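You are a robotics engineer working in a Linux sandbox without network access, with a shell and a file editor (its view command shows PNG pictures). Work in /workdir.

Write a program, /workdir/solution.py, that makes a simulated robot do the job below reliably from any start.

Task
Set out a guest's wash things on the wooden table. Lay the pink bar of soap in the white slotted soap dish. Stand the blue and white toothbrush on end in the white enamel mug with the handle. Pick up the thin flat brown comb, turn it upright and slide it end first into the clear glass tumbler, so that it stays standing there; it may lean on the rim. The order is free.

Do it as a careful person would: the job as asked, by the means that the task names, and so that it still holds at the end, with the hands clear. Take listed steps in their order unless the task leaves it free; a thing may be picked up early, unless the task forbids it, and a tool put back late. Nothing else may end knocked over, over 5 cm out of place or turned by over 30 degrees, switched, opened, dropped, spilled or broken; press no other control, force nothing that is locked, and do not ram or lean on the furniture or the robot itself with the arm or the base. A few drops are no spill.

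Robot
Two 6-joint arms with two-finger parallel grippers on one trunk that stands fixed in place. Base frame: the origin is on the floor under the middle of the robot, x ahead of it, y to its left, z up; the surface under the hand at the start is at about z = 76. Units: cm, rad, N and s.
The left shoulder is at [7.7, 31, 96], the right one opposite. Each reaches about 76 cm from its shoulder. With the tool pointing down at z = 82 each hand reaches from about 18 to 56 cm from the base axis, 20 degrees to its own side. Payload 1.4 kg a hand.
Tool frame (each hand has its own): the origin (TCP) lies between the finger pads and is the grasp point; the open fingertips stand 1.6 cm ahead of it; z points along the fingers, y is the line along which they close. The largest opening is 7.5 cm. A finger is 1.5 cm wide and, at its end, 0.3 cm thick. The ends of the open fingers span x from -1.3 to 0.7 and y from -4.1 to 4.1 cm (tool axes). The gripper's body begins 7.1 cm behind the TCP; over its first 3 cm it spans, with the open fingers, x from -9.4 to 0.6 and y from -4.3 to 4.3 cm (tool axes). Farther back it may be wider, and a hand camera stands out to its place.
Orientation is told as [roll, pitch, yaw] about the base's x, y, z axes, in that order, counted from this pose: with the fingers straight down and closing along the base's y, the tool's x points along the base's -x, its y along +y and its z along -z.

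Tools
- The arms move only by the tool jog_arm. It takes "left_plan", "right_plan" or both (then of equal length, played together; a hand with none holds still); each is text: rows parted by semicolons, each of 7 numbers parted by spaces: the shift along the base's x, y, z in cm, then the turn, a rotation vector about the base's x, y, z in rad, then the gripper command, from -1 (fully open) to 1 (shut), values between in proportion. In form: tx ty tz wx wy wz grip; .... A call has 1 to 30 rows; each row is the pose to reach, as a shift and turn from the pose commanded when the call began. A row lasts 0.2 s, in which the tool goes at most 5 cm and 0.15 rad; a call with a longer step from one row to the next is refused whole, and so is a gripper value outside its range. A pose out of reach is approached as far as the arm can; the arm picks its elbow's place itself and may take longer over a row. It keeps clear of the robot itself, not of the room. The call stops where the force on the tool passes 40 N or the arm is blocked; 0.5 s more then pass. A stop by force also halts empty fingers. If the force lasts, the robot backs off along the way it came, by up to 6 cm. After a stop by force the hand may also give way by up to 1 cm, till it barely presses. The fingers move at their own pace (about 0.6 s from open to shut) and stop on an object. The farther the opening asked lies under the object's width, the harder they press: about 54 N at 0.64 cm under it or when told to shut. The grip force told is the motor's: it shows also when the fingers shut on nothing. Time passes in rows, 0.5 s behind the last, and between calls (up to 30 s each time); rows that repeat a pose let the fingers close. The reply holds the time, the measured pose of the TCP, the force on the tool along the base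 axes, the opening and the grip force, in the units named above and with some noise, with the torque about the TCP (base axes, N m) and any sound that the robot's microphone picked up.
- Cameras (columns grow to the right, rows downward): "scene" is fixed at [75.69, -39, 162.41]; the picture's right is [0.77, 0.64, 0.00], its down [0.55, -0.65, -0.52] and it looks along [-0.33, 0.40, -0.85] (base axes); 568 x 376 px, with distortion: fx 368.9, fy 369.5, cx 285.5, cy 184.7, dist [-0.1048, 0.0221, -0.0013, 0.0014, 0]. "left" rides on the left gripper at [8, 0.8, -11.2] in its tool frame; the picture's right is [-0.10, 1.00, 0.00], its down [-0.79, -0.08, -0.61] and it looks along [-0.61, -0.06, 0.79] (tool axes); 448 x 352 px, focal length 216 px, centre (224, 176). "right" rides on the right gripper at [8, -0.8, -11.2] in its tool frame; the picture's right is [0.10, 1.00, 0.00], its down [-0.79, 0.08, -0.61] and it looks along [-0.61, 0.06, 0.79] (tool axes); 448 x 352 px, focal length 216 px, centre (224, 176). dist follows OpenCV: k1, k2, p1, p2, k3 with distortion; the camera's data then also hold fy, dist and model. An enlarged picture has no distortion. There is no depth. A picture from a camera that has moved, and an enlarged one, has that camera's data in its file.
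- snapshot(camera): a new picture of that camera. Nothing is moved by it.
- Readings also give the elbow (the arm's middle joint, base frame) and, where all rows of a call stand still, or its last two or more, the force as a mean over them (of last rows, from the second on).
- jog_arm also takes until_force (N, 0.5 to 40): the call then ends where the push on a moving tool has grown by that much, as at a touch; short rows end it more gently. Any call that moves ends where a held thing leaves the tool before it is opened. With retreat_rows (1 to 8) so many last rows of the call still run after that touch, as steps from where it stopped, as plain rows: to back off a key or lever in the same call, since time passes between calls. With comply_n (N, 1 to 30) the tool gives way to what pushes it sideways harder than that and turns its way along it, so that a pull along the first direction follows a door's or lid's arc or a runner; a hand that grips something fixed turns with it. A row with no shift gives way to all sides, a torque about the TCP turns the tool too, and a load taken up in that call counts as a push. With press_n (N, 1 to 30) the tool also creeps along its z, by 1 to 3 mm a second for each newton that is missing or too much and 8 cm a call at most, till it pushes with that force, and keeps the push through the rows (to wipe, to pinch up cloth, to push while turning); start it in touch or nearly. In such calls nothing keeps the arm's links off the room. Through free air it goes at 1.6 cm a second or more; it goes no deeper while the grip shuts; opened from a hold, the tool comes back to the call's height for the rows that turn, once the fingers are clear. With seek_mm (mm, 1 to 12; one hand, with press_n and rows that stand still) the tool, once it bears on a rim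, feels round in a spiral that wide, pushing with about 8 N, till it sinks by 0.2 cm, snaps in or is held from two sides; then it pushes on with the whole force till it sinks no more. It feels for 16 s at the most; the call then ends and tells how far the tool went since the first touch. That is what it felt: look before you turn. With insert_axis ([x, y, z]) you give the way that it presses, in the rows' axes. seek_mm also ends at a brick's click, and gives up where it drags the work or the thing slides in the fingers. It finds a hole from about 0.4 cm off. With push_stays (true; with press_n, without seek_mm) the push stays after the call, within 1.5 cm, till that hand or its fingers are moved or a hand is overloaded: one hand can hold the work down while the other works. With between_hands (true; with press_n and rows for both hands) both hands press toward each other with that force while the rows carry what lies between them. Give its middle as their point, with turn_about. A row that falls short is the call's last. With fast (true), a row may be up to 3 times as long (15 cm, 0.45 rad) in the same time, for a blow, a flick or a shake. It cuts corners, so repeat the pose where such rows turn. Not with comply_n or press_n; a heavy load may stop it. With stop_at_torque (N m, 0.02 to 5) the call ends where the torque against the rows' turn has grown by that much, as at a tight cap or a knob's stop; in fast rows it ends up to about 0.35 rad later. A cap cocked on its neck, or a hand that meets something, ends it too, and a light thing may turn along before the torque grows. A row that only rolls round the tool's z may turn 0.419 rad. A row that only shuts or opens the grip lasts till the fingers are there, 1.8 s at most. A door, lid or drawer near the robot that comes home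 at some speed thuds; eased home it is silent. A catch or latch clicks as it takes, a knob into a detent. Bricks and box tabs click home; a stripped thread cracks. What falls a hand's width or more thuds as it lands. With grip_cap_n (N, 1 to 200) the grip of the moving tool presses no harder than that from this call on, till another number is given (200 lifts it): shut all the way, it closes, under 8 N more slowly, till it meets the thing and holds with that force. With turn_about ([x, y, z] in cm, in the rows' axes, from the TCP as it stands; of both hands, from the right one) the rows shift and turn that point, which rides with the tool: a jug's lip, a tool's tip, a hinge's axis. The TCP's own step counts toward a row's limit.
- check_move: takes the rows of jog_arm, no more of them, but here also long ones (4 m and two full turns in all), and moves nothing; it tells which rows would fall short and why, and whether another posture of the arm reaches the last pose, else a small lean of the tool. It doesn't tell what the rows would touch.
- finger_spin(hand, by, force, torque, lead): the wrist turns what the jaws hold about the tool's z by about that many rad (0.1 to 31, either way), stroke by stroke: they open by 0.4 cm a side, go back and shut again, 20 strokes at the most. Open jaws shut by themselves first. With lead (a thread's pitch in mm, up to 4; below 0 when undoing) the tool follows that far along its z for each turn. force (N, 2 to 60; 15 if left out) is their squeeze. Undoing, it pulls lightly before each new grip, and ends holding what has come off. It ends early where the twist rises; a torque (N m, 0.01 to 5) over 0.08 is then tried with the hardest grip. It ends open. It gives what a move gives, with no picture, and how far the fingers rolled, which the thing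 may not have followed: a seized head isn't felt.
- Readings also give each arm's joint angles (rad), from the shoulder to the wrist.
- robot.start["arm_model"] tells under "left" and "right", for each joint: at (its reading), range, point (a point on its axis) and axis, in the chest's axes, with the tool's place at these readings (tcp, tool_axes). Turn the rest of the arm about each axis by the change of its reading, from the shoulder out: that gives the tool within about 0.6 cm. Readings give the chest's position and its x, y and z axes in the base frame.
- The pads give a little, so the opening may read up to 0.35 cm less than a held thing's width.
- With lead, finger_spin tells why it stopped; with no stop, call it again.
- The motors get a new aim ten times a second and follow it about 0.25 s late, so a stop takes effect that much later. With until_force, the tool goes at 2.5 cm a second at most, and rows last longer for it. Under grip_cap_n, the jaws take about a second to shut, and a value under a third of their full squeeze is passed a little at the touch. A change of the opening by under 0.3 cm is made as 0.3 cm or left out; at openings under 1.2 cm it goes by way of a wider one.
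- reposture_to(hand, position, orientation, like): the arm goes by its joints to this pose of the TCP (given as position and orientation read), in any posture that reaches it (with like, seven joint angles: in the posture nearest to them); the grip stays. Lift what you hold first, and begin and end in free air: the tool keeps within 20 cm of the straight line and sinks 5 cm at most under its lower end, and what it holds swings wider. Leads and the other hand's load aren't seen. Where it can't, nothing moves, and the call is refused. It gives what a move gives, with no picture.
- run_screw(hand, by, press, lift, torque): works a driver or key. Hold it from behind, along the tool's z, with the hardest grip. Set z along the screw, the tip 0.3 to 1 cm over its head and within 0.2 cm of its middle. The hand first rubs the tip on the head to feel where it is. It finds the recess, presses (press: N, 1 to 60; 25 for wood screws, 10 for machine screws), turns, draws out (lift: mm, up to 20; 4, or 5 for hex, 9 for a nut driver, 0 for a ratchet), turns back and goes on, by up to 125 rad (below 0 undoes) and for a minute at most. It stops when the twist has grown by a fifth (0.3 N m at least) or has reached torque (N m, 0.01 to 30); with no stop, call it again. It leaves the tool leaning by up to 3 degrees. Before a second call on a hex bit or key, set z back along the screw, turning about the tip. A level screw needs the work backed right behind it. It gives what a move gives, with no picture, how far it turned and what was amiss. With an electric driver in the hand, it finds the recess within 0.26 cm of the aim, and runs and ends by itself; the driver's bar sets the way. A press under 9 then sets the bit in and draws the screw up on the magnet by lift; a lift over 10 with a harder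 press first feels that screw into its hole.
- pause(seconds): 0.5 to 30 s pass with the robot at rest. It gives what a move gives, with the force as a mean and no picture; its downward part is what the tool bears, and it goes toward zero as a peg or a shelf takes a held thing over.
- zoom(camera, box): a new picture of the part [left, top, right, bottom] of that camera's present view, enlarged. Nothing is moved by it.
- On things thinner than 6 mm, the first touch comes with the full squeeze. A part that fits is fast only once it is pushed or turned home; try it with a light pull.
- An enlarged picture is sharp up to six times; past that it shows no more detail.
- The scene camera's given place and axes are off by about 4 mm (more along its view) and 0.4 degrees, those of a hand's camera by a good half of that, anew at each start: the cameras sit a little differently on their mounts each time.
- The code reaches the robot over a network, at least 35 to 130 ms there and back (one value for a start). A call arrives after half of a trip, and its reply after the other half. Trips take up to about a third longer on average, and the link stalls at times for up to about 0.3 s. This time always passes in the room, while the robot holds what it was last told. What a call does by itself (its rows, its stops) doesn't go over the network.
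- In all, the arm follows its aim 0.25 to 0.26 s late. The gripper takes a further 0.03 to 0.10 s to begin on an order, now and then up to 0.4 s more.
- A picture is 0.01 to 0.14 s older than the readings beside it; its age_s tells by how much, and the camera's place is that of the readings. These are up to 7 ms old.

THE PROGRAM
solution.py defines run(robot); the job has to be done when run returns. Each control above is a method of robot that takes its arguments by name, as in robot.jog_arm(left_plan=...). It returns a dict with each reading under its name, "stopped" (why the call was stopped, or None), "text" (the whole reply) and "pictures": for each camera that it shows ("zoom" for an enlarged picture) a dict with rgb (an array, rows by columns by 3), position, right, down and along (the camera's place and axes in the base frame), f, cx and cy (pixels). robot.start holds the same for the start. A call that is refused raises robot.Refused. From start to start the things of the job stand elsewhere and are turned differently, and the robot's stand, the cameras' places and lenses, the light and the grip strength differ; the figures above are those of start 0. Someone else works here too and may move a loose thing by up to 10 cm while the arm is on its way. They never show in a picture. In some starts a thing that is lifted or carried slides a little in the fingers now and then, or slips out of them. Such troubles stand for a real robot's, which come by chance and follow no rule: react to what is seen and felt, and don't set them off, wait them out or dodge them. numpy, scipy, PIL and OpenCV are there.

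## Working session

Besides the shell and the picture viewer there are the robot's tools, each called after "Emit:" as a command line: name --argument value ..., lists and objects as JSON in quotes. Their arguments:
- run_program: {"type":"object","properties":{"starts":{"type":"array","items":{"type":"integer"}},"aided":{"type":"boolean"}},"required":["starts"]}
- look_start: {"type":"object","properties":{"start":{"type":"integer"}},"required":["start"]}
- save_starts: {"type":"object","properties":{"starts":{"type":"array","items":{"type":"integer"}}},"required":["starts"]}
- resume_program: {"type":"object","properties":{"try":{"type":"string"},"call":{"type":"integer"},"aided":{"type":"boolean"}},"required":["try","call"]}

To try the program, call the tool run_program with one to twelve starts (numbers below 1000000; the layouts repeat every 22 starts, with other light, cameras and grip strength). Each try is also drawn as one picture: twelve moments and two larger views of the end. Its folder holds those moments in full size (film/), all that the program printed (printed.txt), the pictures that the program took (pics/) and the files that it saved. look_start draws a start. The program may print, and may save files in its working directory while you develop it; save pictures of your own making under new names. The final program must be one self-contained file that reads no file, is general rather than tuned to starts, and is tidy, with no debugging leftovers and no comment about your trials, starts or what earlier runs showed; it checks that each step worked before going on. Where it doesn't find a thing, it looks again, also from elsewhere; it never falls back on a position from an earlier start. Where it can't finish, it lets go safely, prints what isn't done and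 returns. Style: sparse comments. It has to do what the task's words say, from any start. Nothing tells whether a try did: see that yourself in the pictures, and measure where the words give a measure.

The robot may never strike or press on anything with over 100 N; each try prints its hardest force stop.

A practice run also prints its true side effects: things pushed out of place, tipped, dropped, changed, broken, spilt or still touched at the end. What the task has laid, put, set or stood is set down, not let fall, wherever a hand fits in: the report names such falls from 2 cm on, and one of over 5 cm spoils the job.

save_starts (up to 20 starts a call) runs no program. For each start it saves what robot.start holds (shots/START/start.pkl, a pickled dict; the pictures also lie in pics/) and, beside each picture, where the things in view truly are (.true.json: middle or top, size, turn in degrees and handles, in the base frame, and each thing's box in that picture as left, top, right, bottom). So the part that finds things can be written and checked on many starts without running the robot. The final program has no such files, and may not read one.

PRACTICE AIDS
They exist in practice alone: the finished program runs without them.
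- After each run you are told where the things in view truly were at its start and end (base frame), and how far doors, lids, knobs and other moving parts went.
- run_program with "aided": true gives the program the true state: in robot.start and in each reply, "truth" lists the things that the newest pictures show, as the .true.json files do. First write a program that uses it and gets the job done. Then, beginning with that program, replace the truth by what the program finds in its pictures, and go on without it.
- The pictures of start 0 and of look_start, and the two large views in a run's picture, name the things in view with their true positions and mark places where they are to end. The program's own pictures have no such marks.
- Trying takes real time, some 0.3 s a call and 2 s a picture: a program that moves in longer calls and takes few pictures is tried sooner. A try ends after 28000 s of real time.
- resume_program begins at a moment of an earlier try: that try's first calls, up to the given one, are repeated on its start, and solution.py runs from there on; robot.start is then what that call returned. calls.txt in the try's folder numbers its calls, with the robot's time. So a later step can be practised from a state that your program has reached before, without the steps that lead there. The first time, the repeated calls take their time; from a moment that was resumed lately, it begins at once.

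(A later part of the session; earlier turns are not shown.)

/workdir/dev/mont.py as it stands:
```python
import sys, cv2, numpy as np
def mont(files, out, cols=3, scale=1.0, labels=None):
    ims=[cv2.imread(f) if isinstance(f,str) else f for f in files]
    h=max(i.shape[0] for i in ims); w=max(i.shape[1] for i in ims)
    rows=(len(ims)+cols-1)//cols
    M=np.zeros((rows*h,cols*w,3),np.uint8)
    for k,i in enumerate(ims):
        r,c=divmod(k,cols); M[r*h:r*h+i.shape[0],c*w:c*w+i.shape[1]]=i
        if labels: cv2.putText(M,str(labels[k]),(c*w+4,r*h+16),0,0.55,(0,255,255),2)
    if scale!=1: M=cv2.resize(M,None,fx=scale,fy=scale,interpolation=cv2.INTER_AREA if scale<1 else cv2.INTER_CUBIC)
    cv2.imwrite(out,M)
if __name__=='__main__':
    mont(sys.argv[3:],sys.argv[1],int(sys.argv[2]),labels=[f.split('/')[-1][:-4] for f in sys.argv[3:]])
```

View /workdir/dev/m.png

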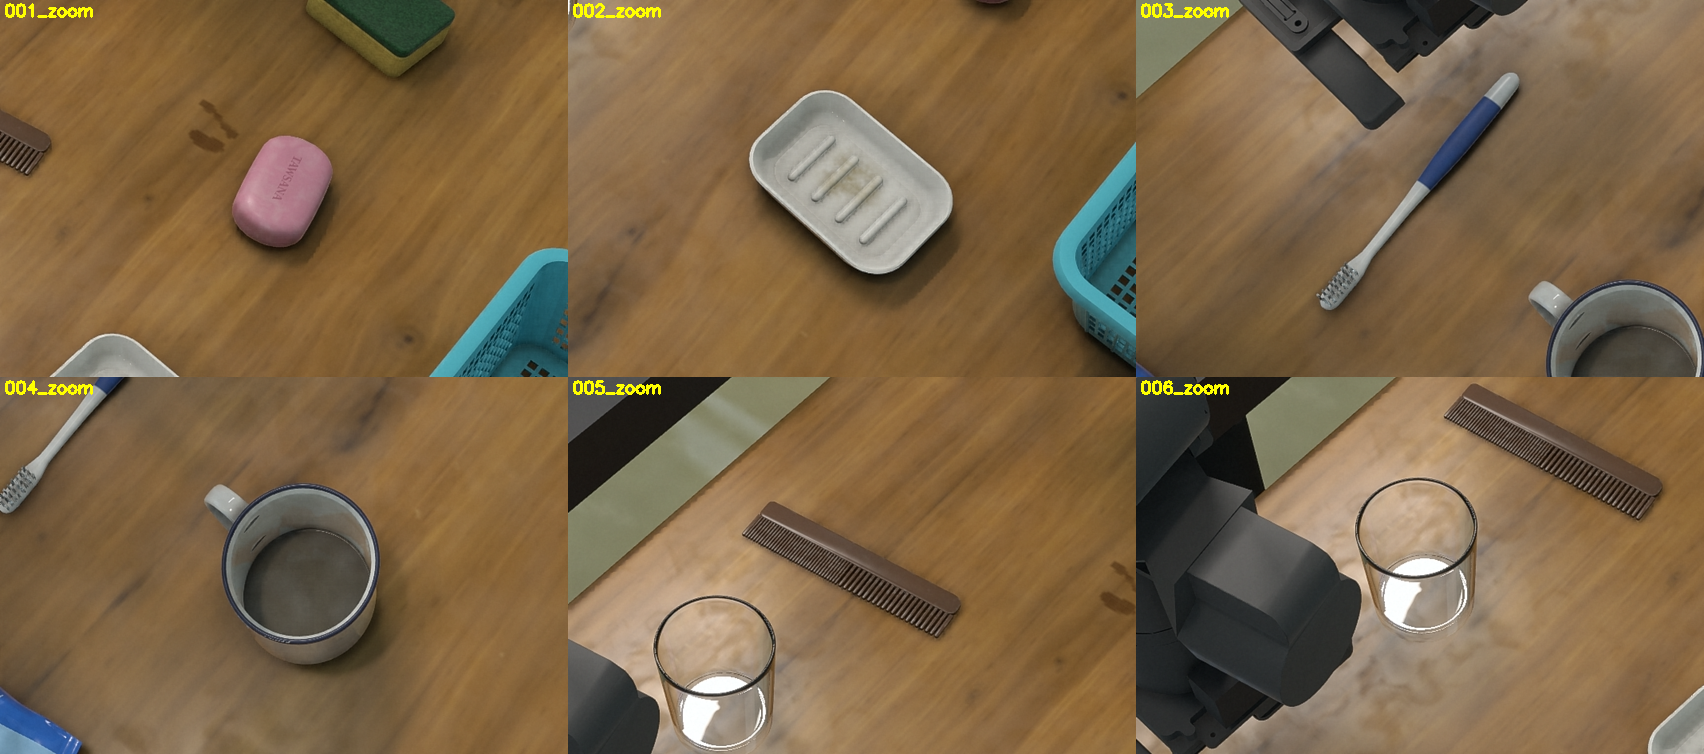

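View /workdir/dev/m.png

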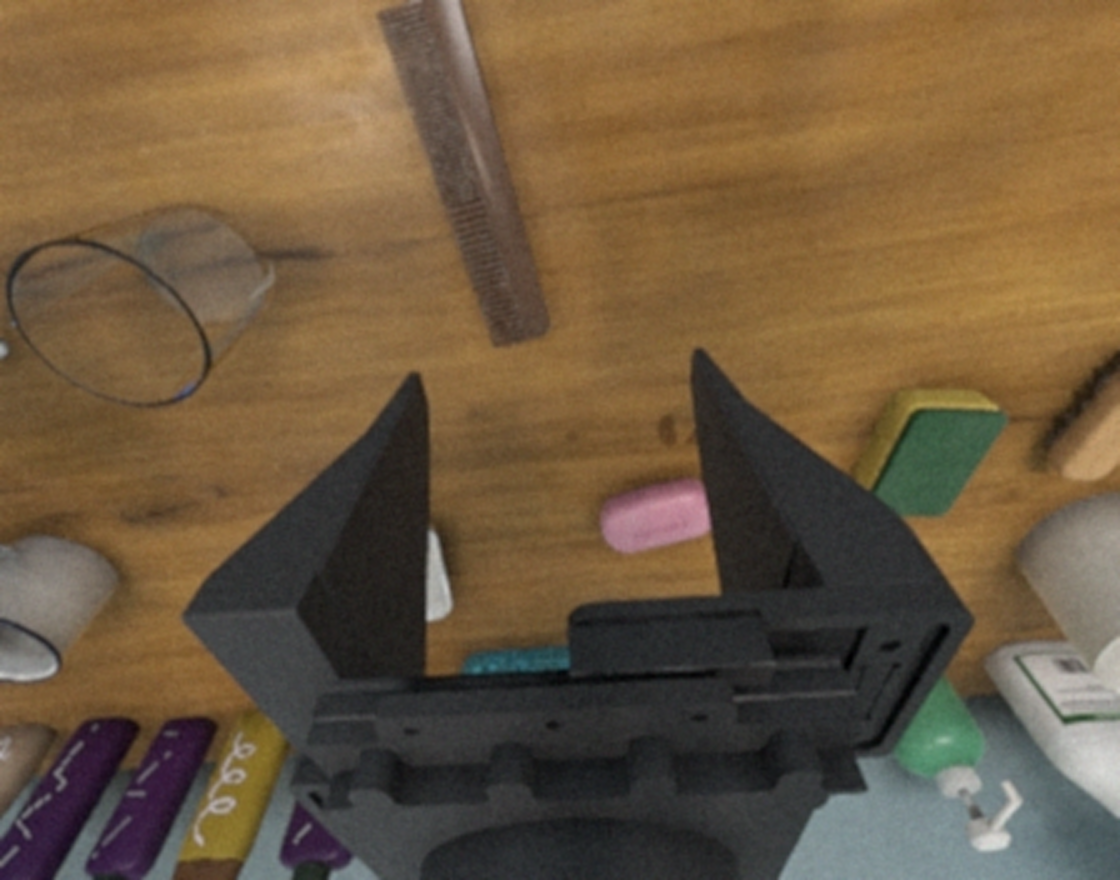

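```bash
cd /workdir; cat > dev/kin.py <<'E'
import numpy as np
from scipy.spatial.transform import Rotation as Rot
SIDE={'left':1.0,'right':-1.0}
LO=np.array([-2.583,-1.536,0.035,-1.536,0.035,-2.059]); HI=np.array([3.019,2.059,3.054,1.536,3.107,2.059])
L1,L2,BEND,L3=26.4,np.hypot(24.5,6),np.arctan2(6,24.5),7.4
OFF=np.array([4.4,0,16.63])
def ik(h,p,R):
    s=SIDE[h]
    W=p-R@OFF-np.array([6,30*s,96])
    a=np.arctan2(W[...,1],W[...,0]); c,n=np.cos(a),np.sin(a)
    z=R[...,:,2]; y=R[...,:,1]; x=R[...,:,0]
    zr=z[...,0]*c+z[...,1]*n; zt=-z[...,0]*n+z[...,1]*c
    pit=np.arctan2(-z[...,2],zr); b=np.arcsin(np.clip(zt,-1,1))
    r=np.hypot(W[...,0],W[...,1])-2-L3*np.cos(pit); v=W[...,2]+L3*np.sin(pit)
    d=np.hypot(r,v)
    e=np.arccos(np.clip((d*d-L1*L1-L2*L2)/(2*L1*L2),-1,1))
    q2=np.arctan2(r,v)-np.arctan2(L2*np.sin(e),L1+L2*np.cos(e))
    q3=e+BEND; q4=pit-q2-(q3-np.pi/2)
    x0=np.stack([-np.sin(pit)*c,-np.sin(pit)*n,-np.cos(pit)],-1)
    roll=np.arctan2(-(x0*y).sum(-1),(x0*x).sum(-1))
    q=np.stack([-s*a,q2,q3,q4,np.pi/2+s*b,-s*roll],-1)
    return q,L1+L2-d
def truth(s):
    import json
    T={}
    for k in (s%22,s%22+22):
        for c in ['scene','left','right']:
            try: L=json.load(open(f'/workdir/shots/{k}/pics/000_{c}.true.json'))['things']
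            except FileNotFoundError: continue
            for t in L:
                if 'centre' in t or t['name']=='mug': T[t['name']]=t
    return T
E
cat > dev/t1.py <<'E'
import sys,pickle; sys.path.insert(0,'dev')
from kin import *
np.set_printoptions(precision=3,suppress=True,linewidth=200)
D=np.diag([-1.,1,-1])
for s in [0,11]:
    d=pickle.load(open(f'shots/{s}/start.pkl','rb'))
    for h in SIDE:
        R=Rot.from_euler('xyz',d[h+'_orientation']).as_matrix()@D
        print(ik(h,np.array(d[h+'_position']),R),d[h+'_joint angles'],d[h+'_orientation'])
def Rz(a): return Rot.from_euler('z',np.atleast_1d(a)[:,None]).as_matrix()
def ok(h,p,R,m=0.08,ms=0.8):
    q,sl=ik(h,p,R); return ((q>LO+m)&(q<HI-m)).all(-1)&(sl>ms)
for s in range(22):
    T=truth(s)
    if 'soap dish' not in T: T['soap dish']={'centre':[58.5,6,77],'yaw':0}
    so,di=T['bar of soap'],T['soap dish']
    out=[]
    for h in SIDE:
      best=None
      G=np.array(np.meshgrid([0,180],np.arange(-40,46,5),[-10,-5,0,5,10],[0,180],np.arange(-30,31,5),np.arange(-30,31,5),np.arange(-30,31,10),indexing='ij')).reshape(7,-1).T
      g=np.radians(G)
      Rg=Rz(g[:,0])@Rot.from_euler('yx',np.c_[-g[:,1],g[:,2]]).as_matrix()@D
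      R1=Rz(np.radians(so['yaw']))@Rg
      R2=Rz(np.radians(di['yaw'])+g[:,3]+g[:,4])@Rot.from_euler('xy',g[:,5:7]).as_matrix()@Rg
      o=ok(h,np.array(so['centre'])+[0,0,0.3],R1)&ok(h,np.array(di['centre'][:2]+[79.2]),R2)
      c=(G[:,1]/40)**2+(G[:,2]/6)**2+(G[:,4]/10)**2+(G[:,5]/10)**2+(G[:,6]/12)**2
      if o.any():
        k=np.argmin(np.where(o,c,1e9)); out.append((h,G[k].tolist(),round(c[k],1)))
    print(s,so['centre'][:2],so['yaw'],di['centre'][:2],di['yaw'],out)
E
python3 dev/t1.py
```

```text
(array([-0.527,  0.102,  1.792,  1.243,  1.579, -0.525]), np.float64(14.775501116358896)) [-0.527, 0.103, 0.0, 1.792, 1.244, 1.58, -0.527] [0.009, 0.001, 0.002]
(array([0.19 , 0.345, 1.484, 1.307, 1.565, 0.19 ]), np.float64(9.664493145389926)) [0.19, 0.344, 0.0, 1.485, 1.307, 1.564, 0.19] [0.007, -0.004, 0.0]
(array([ 0.006, -0.895,  2.85 ,  0.471,  1.588, -0.264]), np.float64(38.014796704875394)) [0.007, -0.894, 0.0, 2.85, 0.471, 1.588, -0.264] [0.239, -0.681, -0.349]
(array([-0.002, -0.896,  2.855,  0.478,  1.573, -0.266]), np.float64(38.147553384062725)) [-0.002, -0.895, 0.0, 2.855, 0.478, 1.573, -0.267] [-0.222, -0.674, 0.341]
0 [58.4, 22.8] -79.0 [61.2, 0.7] -6.0 [('left', [0, 40, 0, 0, 0, 0, 0], np.float64(1.0))]
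1 [33.2, 22.0] -90.0 [56.4, 9.8] 5.0 [('left', [0, 20, 0, 0, 0, 0, 0], np.float64(0.2)), ('right', [180, 45, 0, 180, 0, 0, 0], np.float64(1.3))]
2 [43.4, 6.9] -95.0 [54.7, -1.6] 116.0 [('left', [0, 30, 0, 180, 0, 0, 0], np.float64(0.6)), ('right', [180, 10, -5, 180, 0, 5, 0], np.float64(1.0))]
3 [51.7, 10.5] -121.0 [58.9, -2.3] 16.0 [('left', [180, 40, 0, 180, 0, 5, 0], np.float64(1.2)), ('right', [180, 35, 0, 180, 0, 0, 0], np.float64(0.8))]
4 [53.1, 16.6] -142.0 [58.8, -0.3] -137.0 [('left', [180, 35, -5, 0, 0, 10, 0], np.float64(2.5)), ('right', [180, 45, 0, 0, 0, 0, 0], np.float64(1.3))]
5 [52.4, 23.5] -154.0 [56.8, 4.3] -131.0 [('left', [180, 0, 5, 180, 0, -5, 0], np.float64(0.9))]
6 [57.9, 30.3] 149.0 [64.6, 8.3] 128.0 [('left', [180, 40, 0, 0, 0, 0, 0], np.float64(1.0))]
7 [41.6, 27.0] -90.0 [56.8, 9.1] -4.0 [('left', [0, 20, 0, 0, 0, 0, 0], np.float64(0.2))]
8 [43.9, 26.0] 90.0 [56.9, 20.5] 9.0 [('left', [0, 10, 0, 0, 0, 0, 0], np.float64(0.1))]
9 [50.8, 27.2] 73.0 [55.9, 13.3] 163.0 [('left', [0, 15, 0, 180, 0, 0, 0], np.float64(0.1))]
10 [60.1, 24.5] 117.0 [58.6, 0.8] 127.0 [('left', [180, 35, 0, 0, 0, 0, 0], np.float64(0.8))]
11 [41.5, 26.8] 112.0 [49.0, 12.5] 180.0 [('left', [0, 0, 0, 180, 0, 0, 0], np.float64(0.0))]
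12 [47.1, 22.0] 136.0 [55.1, 7.3] -123.0 [('left', [180, 0, 0, 180, 0, -5, 0], np.float64(0.2))]
13 [43.4, 16.7] 162.0 [58.0, 17.9] 76.0 [('left', [180, 0, 0, 0, 0, -5, 0], np.float64(0.2)), ('right', [180, 45, 10, 180, -10, 10, 20], np.float64(8.8))]
14 [51.4, 21.3] -60.0 [62.7, 1.5] -49.0 [('left', [0, 40, 0, 0, 0, 0, 0], np.float64(1.0))]
15 [46.4, 22.0] -90.0 [58.5, 6] 0 [('left', [0, 25, 0, 0, 0, 0, 0], np.float64(0.4)), ('right', [180, 45, -10, 180, 5, -5, 0], np.float64(4.5))]
16 [31.4, 17.0] -90.0 [53.6, 1.7] -41.0 [('left', [0, 20, 0, 0, 0, 0, 0], np.float64(0.2)), ('right', [180, 20, 5, 180, 0, -5, 0], np.float64(1.2))]
17 [51.4, 15.6] -15.0 [68.5, 7.4] -33.0 [('left', [0, 45, 0, 0, 0, 5, 0], np.float64(1.5))]
18 [56.2, 21.9] 105.0 [61.4, 0.5] 87.0 [('left', [0, -35, -5, 0, 5, -5, 0], np.float64(2.0))]
19 [57.3, 23.2] -148.0 [51.2, -11.6] -90.0 [('left', [180, 40, 0, 180, 0, -5, 0], np.float64(1.2))]
20 [53.4, 15.1] -103.0 [58.2, 1.0] 12.0 [('left', [0, 35, 0, 0, 0, 0, 0], np.float64(0.8)), ('right', [180, 45, -10, 180, 0, 0, 0], np.float64(4.0))]
21 [40.1, 28.9] -148.0 [55.5, 9.8] -94.0 [('left', [180, 0, 0, 0, 0, 0, 0], np.float64(0.0))]
```

```bash
cd /workdir; cat > dev/base.py <<'E'
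import numpy as np, pickle, time, cv2
from scipy.spatial.transform import Rotation as Rot
SIDE={'left':1.0,'right':-1.0}
LO=np.array([-2.583,-1.536,0.035,-1.536,0.035,-2.059]); HI=np.array([3.019,2.059,3.054,1.536,3.107,2.059])
L1,L2,BEND,L3=26.4,np.hypot(24.5,6),np.arctan2(6,24.5),7.4
OFF=np.array([4.4,0,16.63])
DOWN=np.diag([-1.,1,-1])
def ik(h,p,R):
    s=SIDE[h]
    W=p-R@OFF-np.array([6,30*s,96])
    a=np.arctan2(W[...,1],W[...,0]); c,n=np.cos(a),np.sin(a)
    z=R[...,:,2]; y=R[...,:,1]; x=R[...,:,0]
    zr=z[...,0]*c+z[...,1]*n; zt=-z[...,0]*n+z[...,1]*c
    pit=np.arctan2(-z[...,2],zr); b=np.arcsin(np.clip(zt,-1,1))
    r=np.hypot(W[...,0],W[...,1])-2-L3*np.cos(pit); v=W[...,2]+L3*np.sin(pit)
    d=np.hypot(r,v)
    e=np.arccos(np.clip((d*d-L1*L1-L2*L2)/(2*L1*L2),-1,1))
    q2=np.arctan2(r,v)-np.arctan2(L2*np.sin(e),L1+L2*np.cos(e))
    q3=e+BEND; q4=pit-q2-(q3-np.pi/2)
    x0=np.stack([-np.sin(pit)*c,-np.sin(pit)*n,-np.cos(pit)],-1)
    roll=np.arctan2(-(x0*y).sum(-1),(x0*x).sum(-1))
    q=np.stack([-s*a,q2,q3,q4,np.pi/2+s*b,-s*roll],-1)
    return q,L1+L2-d
def fk(h,q):
    s=SIDE[h]; q=np.asarray(q,float)
    a=-s*q[...,0]; b=s*(q[...,4]-np.pi/2); roll=-s*q[...,5]
    er=np.stack([np.cos(a),np.sin(a),0*a],-1); et=np.stack([-np.sin(a),np.cos(a),0*a],-1); ez=np.array([0,0,1.])
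    S=np.sin; C=np.cos; N=lambda v:v[...,None]
    sh=np.array([6,30*s,96])+2*er
    el=sh+L1*(N(S(q[...,1]))*er+N(C(q[...,1]))*ez)
    t=q[...,1]+q[...,2]-BEND
    wr=el+L2*(N(S(t))*er+N(C(t))*ez)
    pit=q[...,1]+q[...,2]-np.pi/2+q[...,3]
    l=N(C(pit))*er-N(S(pit))*ez; x0=-N(S(pit))*er-N(C(pit))*ez
    W=wr+L3*l
    z=N(C(b))*l+N(S(b))*et; y0=np.cross(z,x0)
    x=N(C(roll))*x0+N(S(roll))*y0
    R=np.stack([x,np.cross(z,x),z],-1)
    return W+R@OFF,R
def proj(p,X):
    d=np.array(X,float)-p['position']; w=d@p['along']; x=d@p['right']/w; y=d@p['down']/w
    if 'dist' in p:
        k1,k2,p1,p2,_=p['dist']; r2=x*x+y*y; k=1+k1*r2+k2*r2*r2
        x,y=x*k+2*p1*x*y+p2*(r2+2*x*x),y*k+p1*(r2+2*y*y)+2*p2*x*y
    return np.stack([p['cx']+p['f']*x,p['cy']+p.get('fy',p['f'])*y],-1)
class Rig:
    def __init__(s,robot):
        s.robot=robot; s.last=robot.start; s.grip={'left':-1,'right':-1}; s.log=[]
        s.cmd={h:s.pose(h) for h in SIDE}
    def pose(s,h):
        return np.array(s.last[h+'_position']),Rot.from_euler('xyz',s.last[h+'_orientation']).as_matrix()@DOWN
    def q(s,h): return np.delete(np.array(s.last[h+'_joint angles']),2)
    def send(s,h,poses,**kw):
        for i in range(0,len(poses),30):
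            p0,R0=s.cmd[h]
            rows=';'.join(' '.join('%.4f'%v for v in [*(p-p0),*Rot.from_matrix(R@R0.T).as_rotvec(),s.grip[h]]) for p,R in poses[i:i+30])
            s.last=s.robot.jog_arm(**{h+'_plan':rows},**kw)
            s.cmd[h]=poses[i:i+30][-1]
            if s.last['stopped']: print('STOP',s.last['stopped']); break
        return s.last
    def joint(s,h,q1,hold=1):
        q0=ik(h,*s.cmd[h])[0]; n=2
        while True:
            P,R=fk(h,q0+(q1-q0)*np.linspace(0,1,n)[:,None])
            if np.linalg.norm(np.diff(P,axis=0),axis=1).max()<4 and Rot.from_matrix(R[1:]@R[:-1].transpose(0,2,1)).magnitude().max()<0.13: break
            n+=1
        L=list(zip(P[1:],R[1:]))
        return s.send(h,L+[L[-1]]*hold)
    def line(s,h,p,R,step=3,hold=1,**kw):
        p0,R0=s.cmd[h]; w=Rot.from_matrix(R@R0.T).as_rotvec()
        n=int(max(np.linalg.norm(p-p0)/step,np.linalg.norm(w)/0.12))+1
        L=[(p0+(p-p0)*t,Rot.from_rotvec(w*t).as_matrix()@R0) for t in np.arange(1,n+1)/n]
        return s.send(h,L+[L[-1]]*hold,**kw)
    def snap(s,c):
        r=s.robot.snapshot(camera=c); s.truth=r.get('truth'); return r['pictures'][c]
    def zoom(s,box,c='scene'):
        return s.robot.zoom(camera=c,box=[int(v) for v in box])['pictures']['zoom']
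def tool(yaw,lean=0,roll=0):
    return Rot.from_euler('ZXY',[yaw,roll,-lean],degrees=True).as_matrix()@DOWN
E
cat > dev/e1.py <<'E'
def run(robot):
    g=Rig(robot); out={'start':robot.start,'tiles':[],'shots':[]}
    for h in SIDE:
        p,R=g.pose(h); 
        if p[2]<95: g.line(h,p+[6,0,12],R)
        g.joint(h,np.array([-0.9,-0.5,1.9,1.2,np.pi/2,0]))
    sc=g.snap('scene'); out['scene']=sc
    for y in range(0,376-100,126):
        for x in range(0,568-100,189):
            out['tiles'].append(g.zoom([x-10,y-7,x+199,y+132]) if 0<x<300 and 0<y<200 else g.zoom([max(x-10,0),max(y-7,0),min(x+199,568),min(y+132,376)]))
    rng=np.random.default_rng(1)
    for h in SIDE:
        s=SIDE[h]; n=0
        g.joint(h,ik(h,np.array([36,20*s,98.]),tool(0))[0])
        while n<22:
            p=np.array([rng.uniform(28,58),s*rng.uniform(-5,32),rng.uniform(92,98)]); R=tool(rng.uniform(-130,130),rng.uniform(-30,35))
            q,sl=ik(h,p,R)
            if sl<1 or (q<LO+0.1).any() or (q>HI-0.1).any() or p[0]<36 and abs(q[5])<0.7: continue
            P,_=fk(h,np.linspace(g.q(h),q,20))
            if P[:,2].min()<90: continue
            g.joint(h,q); n+=1
            out['shots'].append((h,g.cmd[h],g.last,g.snap(h)))
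        g.joint(h,ik(h,np.array([36,25*s,100.]),tool(0))[0])
        g.joint(h,np.array([-0.9,-0.5,1.9,1.2,np.pi/2,0]))
    pickle.dump(out,open('data.pkl','wb'))
E
cat dev/base.py dev/e1.py > solution.py; python3 -c "
import sys; sys.path.insert(0,'dev')
from base import *
q=np.array([-0.9,-0.5,1.9,1.2,1.3,0.4])
for h in SIDE: print(fk(h,q)[0],ik(h,*fk(h,q)))
print(tool(0,30))
"
```

```text
[ 23.72791257  42.52754303 107.4769275 ] (array([-0.9, -0.5,  1.9,  1.2,  1.3,  0.4]), np.float64(16.770151901449402))
[ 23.72791257 -42.52754303 107.4769275 ] (array([-0.9, -0.5,  1.9,  1.2,  1.3,  0.4]), np.float64(16.770151901449402))
[[-0.8660254  0.         0.5      ]
 [ 0.         1.         0.       ]
 [-0.5        0.        -0.8660254]]
```

Emit:
run_program --starts '[0,14,20]' --aided true

```text
start 0: the program ran to its end; ended at 178 s after 106 calls; force stops 0; side effects: none; picture: runs/005_start0/film.png
truly, at the start (base frame, cm): bar of soap middle [58.4, 22.8, 77.5], turned -79.0 degrees; soap dish top [61.2, 0.7, 77.0], turned -6.0 degrees; toothbrush middle [39.5, -26.6, 76.8], turned -84.0 degrees; mug top [58.5, -27.4, 76.4], turned -179.0 degrees; comb middle [34.1, 13.7, 76.2], turned 7.0 degrees; tumbler middle [35.6, -2.4, 80.6], turned -108.0 degrees; enamel mug middle [57.0, -27.4, 80.0], turned -179.0 degrees; wipes pack flap middle [42.7, -50.3, 79.7], turned to -0.0 degrees (shut 0.0, open 176.0); nail brush middle [53.0, 54.0, 77.7], turned -15.0 degrees; sponge middle [55.0, 42.0, 77.6]; wipes pack middle [42.7, -50.4, 77.8], turned -170.0 degrees; wet wipe middle [42.8, -50.8, 78.3], its own corners [[50.8, -44.2, 78.3], [33.0, -47.2, 78.3], [33.7, -50.9, 78.4], [51.4, -47.9, 78.4]], 66% lying open; soap dish middle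 [61.2, 0.7, 77.2], turned -6.0 degrees
truly, at the end (base frame, cm): bar of soap middle [58.4, 22.8, 77.5], turned -79.0 degrees; soap dish top [61.2, 0.7, 77.0], turned -6.0 degrees; toothbrush middle [39.5, -26.6, 76.8], turned -84.0 degrees; mug top [58.5, -27.4, 76.4], turned -179.0 degrees; comb middle [34.1, 13.7, 76.2], turned 7.0 degrees; wipes pack flap middle [42.7, -50.3, 79.7], turned to -0.0 degrees (shut 0.0, open 176.0); wet wipe middle [42.8, -50.8, 78.3], its own corners [[50.8, -44.2, 78.3], [33.0, -47.2, 78.3], [33.7, -50.9, 78.4], [51.4, -47.9, 78.4]], 66% lying open; wipes pack middle [42.7, -50.4, 77.8], turned -170.0 degrees; nail brush middle [53.0, 54.0, 77.7], turned -15.0 degrees
truly, parts that move: wipes pack flap turns from 0 (shut) to 176 (open) degrees: -0 at the start, -0 to -0 on the way, -0 at the end; shampoo bottle lid turns from 0 (shut) to 150 (open) degrees: -0 at the start, -0 to -0 on the way, -0 at the end; body wash bottle lid turns from 0 (shut) to 150 (open) degrees: -0 at the start, -0 to -0 on the way, -0 at the end

start 14: the program ran to its end; ended at 183 s after 106 calls; force stops 0; side effects: none; picture: runs/005_start14/film.png
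truly, at the start (base frame, cm): bar of soap middle [51.4, 21.3, 77.5], turned -60.0 degrees; soap dish top [62.7, 1.5, 77.0], turned -49.0 degrees; toothbrush middle [39.7, -25.1, 76.8], turned -101.0 degrees; comb middle [27.9, 12.8, 76.2], turned 136.0 degrees; tumbler top [25.4, -9.2, 77.2], turned -106.0 degrees; tumbler middle [25.4, -9.2, 80.6], turned -106.0 degrees; nail brush middle [53.0, 49.0, 77.7], turned -15.0 degrees; enamel mug middle [58.8, -17.4, 80.0], turned 113.0 degrees; sponge middle [55.0, 37.0, 77.6]; soap dish middle [62.7, 1.5, 77.2], turned -49.0 degrees; waste tub middle [68.0, 55.0, 81.3], turned -90.0 degrees
truly, at the end (base frame, cm): bar of soap middle [51.4, 21.3, 77.5], turned -60.0 degrees; soap dish top [62.7, 1.5, 77.0], turned -49.0 degrees; toothbrush middle [39.7, -25.1, 76.8], turned -101.0 degrees; comb middle [27.9, 12.8, 76.2], turned 136.0 degrees; tumbler top [25.4, -9.2, 77.2], turned -106.0 degrees; wipes pack flap middle [42.7, -55.3, 79.7], turned to -0.0 degrees (shut 0.0, open 176.0); wet wipe middle [42.8, -55.8, 78.3], its own corners [[50.8, -49.2, 78.3], [33.0, -52.2, 78.3], [33.7, -55.9, 78.4], [51.4, -52.9, 78.4]], 66% lying open; wipes pack middle [42.7, -55.4, 77.8], turned -170.0 degrees
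truly, parts that move: wipes pack flap turns from 0 (shut) to 176 (open) degrees: -0 at the start, -0 to -0 on the way, -0 at the end; soap pump slides from 0 (shut) to 13 (open) mm: -0 at the start, -0 to -0 on the way, -0 at the end; shampoo bottle lid turns from 0 (shut) to 150 (open) degrees: -0 at the start, -0 to -0 on the way, -0 at the end

start 20: the program ran to its end; ended at 187 s after 106 calls; force stops 0; side effects: none; picture: runs/005_start20/film.png
truly, at the start (base frame, cm): bar of soap middle [53.4, 15.1, 77.5], turned -103.0 degrees; soap dish top [58.2, 1.0, 77.0], turned 12.0 degrees; toothbrush middle [25.3, -20.4, 76.8], turned 38.0 degrees; comb middle [40.6, -10.4, 76.2], turned 68.0 degrees; sponge middle [50.0, 42.0, 77.6]; nail brush middle [48.0, 54.0, 77.7], turned -15.0 degrees; tumbler middle [51.7, -12.2, 80.6], turned -99.0 degrees; enamel mug middle [53.3, -31.6, 80.0], turned -155.0 degrees; wipes pack flap middle [37.7, -50.3, 79.7], turned to -0.0 degrees (shut 0.0, open 176.0); wipes pack middle [37.7, -50.4, 77.8], turned -170.0 degrees; wet wipe middle [37.8, -50.8, 78.3], its own corners [[45.8, -44.2, 78.3], [28.0, -47.2, 78.3], [28.7, -50.9, 78.4], [46.4, -47.9, 78.4]], 66% lying open; soap dish middle [58.2, 1.0, 77.2], turned 12.0 degrees
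truly, at the end (base frame, cm): bar of soap middle [53.4, 15.1, 77.5], turned -103.0 degrees; soap dish top [58.2, 1.0, 77.0], turned 12.0 degrees; toothbrush middle [25.3, -20.4, 76.8], turned 38.0 degrees; comb middle [40.6, -10.4, 76.2], turned 68.0 degrees; tumbler top [51.7, -12.2, 77.2], turned -99.0 degrees; wipes pack flap middle [37.7, -50.3, 79.7], turned to -0.0 degrees (shut 0.0, open 176.0); wet wipe middle [37.8, -50.8, 78.3], its own corners [[45.8, -44.2, 78.3], [28.0, -47.2, 78.3], [28.7, -50.9, 78.4], [46.4, -47.9, 78.4]], 66% lying open; wipes pack middle [37.7, -50.4, 77.8], turned -170.0 degrees; sponge middle [50.0, 42.0, 77.6]
truly, parts that move: wipes pack flap turns from 0 (shut) to 176 (open) degrees: -0 at the start, -0 to -0 on the way, -0 at the end; shampoo bottle lid turns from 0 (shut) to 150 (open) degrees: -0 at the start, -0 to -0 on the way, -0 at the end
```

```bash
cd /workdir; ls runs/005_start0; cat > dev/t2.py <<'E'
import sys; sys.path.insert(0,'dev')
from base import *
from mont import mont
X0,Y0,RES=8.0,-62.0,0.1
def ortho(tiles,z=76.0,nx=820,ny=1220):
    gx,gy=np.meshgrid(X0+RES*np.arange(nx),Y0+RES*np.arange(ny),indexing='ij')
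    G=np.stack([gx,gy,np.full_like(gx,z)],-1)
    acc=np.zeros((nx,ny,3),np.float32); ws=np.zeros((nx,ny),np.float32)
    for t in tiles:
        uv=proj(t,G).astype(np.float32); H,W=t['rgb'].shape[:2]
        w=np.clip(np.minimum(np.minimum(uv[...,0],W-1-uv[...,0]),np.minimum(uv[...,1],H-1-uv[...,1]))/20,0,1)
        acc+=cv2.remap(t['rgb'],uv-0.5,None,cv2.INTER_LINEAR)*w[...,None]; ws+=w
    return acc/np.maximum(ws,1e-6)[...,None],ws>0
if __name__=='__main__':
    d=pickle.load(open('runs/005_start0/data.pkl','rb'))
    o,m=ortho(d['tiles']); cv2.imwrite('dev/m.png',o[...,::-1])
    mont([s[3]['rgb'][...,::-1] for s in d['shots'][::4]],'dev/m1.png',4)
    np.set_printoptions(precision=3,suppress=True,linewidth=200)
    for h,c,r,p in d['shots'][::3]:
        q=np.delete(r[h+'_joint angles'],2)
        print(h,np.array(r[h+'_position'])-c[0],q-ik(h,*c)[0],r[h+'_contact_force'],p['age_s'])
E
python3 dev/t2.py
```

```text
calls.txt
data.pkl
film
film.png
pics
printed.txt
solution.py
left [-0.095  0.013 -0.165] [ 0.002  0.006 -0.004  0.006  0.007 -0.007] [3.4, 0.5, -0.9] 0.102
left [-0.455  0.157 -0.208] [ 0.001 -0.02   0.037 -0.017  0.002  0.008] [-3.9, 0.1, -2.7] 0.085
left [0.189 0.255 0.379] [-0.005 -0.01   0.004 -0.006  0.005  0.006] [2.3, -0.9, 2.6] 0.106
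left [ 0.05   0.049 -0.186] [ 0.002  0.009 -0.005  0.004  0.008  0.002] [3.4, -1.2, 0.4] 0.103
left [-0.018 -0.03   0.135] [ 0.004 -0.007  0.007 -0.005  0.007 -0.01 ] [5.5, -3.8, 2.1] 0.076
left [ 0.195 -0.254  0.237] [ 0.007 -0.005 -0.004 -0.001 -0.003  0.001] [0.0, -0.1, 1.4] 0.086
left [ 0.147 -0.17   0.368] [ 0.005 -0.005 -0.012  0.005  0.01   0.013] [-4.4, 3.3, -1.1] 0.082
left [-0.111 -0.252 -0.084] [ 0.007  0.008 -0.004  0.006 -0.006  0.01 ] [2.5, -2.0, 1.6] 0.098
right [ 0.196  0.122 -0.404] [-0.     0.015 -0.003 -0.007 -0.003 -0.007] [4.3, 2.0, 0.9] 0.074
right [ 0.336  0.055 -0.213] [ 0.002  0.014 -0.011 -0.001  0.006  0.008] [4.3, 1.0, 1.5] 0.08
right [-0.264  0.28   0.087] [ 0.009 -0.012  0.012 -0.005 -0.001  0.008] [-4.7, -0.5, -0.8] 0.07
right [-0.065 -0.124  0.067] [ 0.    -0.011  0.008 -0.007  0.01  -0.006] [-5.6, -1.9, -2.4] 0.075
right [-0.133  0.137  0.26 ] [ 0.002 -0.018  0.016 -0.013 -0.008  0.002] [-3.7, -1.9, -1.6] 0.095
right [-0.055  0.145  0.206] [ 0.004 -0.011  0.008 -0.006 -0.001 -0.004] [-3.1, 1.0, -0.6] 0.084
right [-0.061 -0.052 -0.065] [-0.004  0.007 -0.005  0.009 -0.005 -0.005] [3.6, -0.6, 1.5] 0.101[ WARN:0@0.697] global loadsave.cpp:1063 imwrite_ Unsupported depth image for selected encoder is fallbacked to CV_8U.
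```

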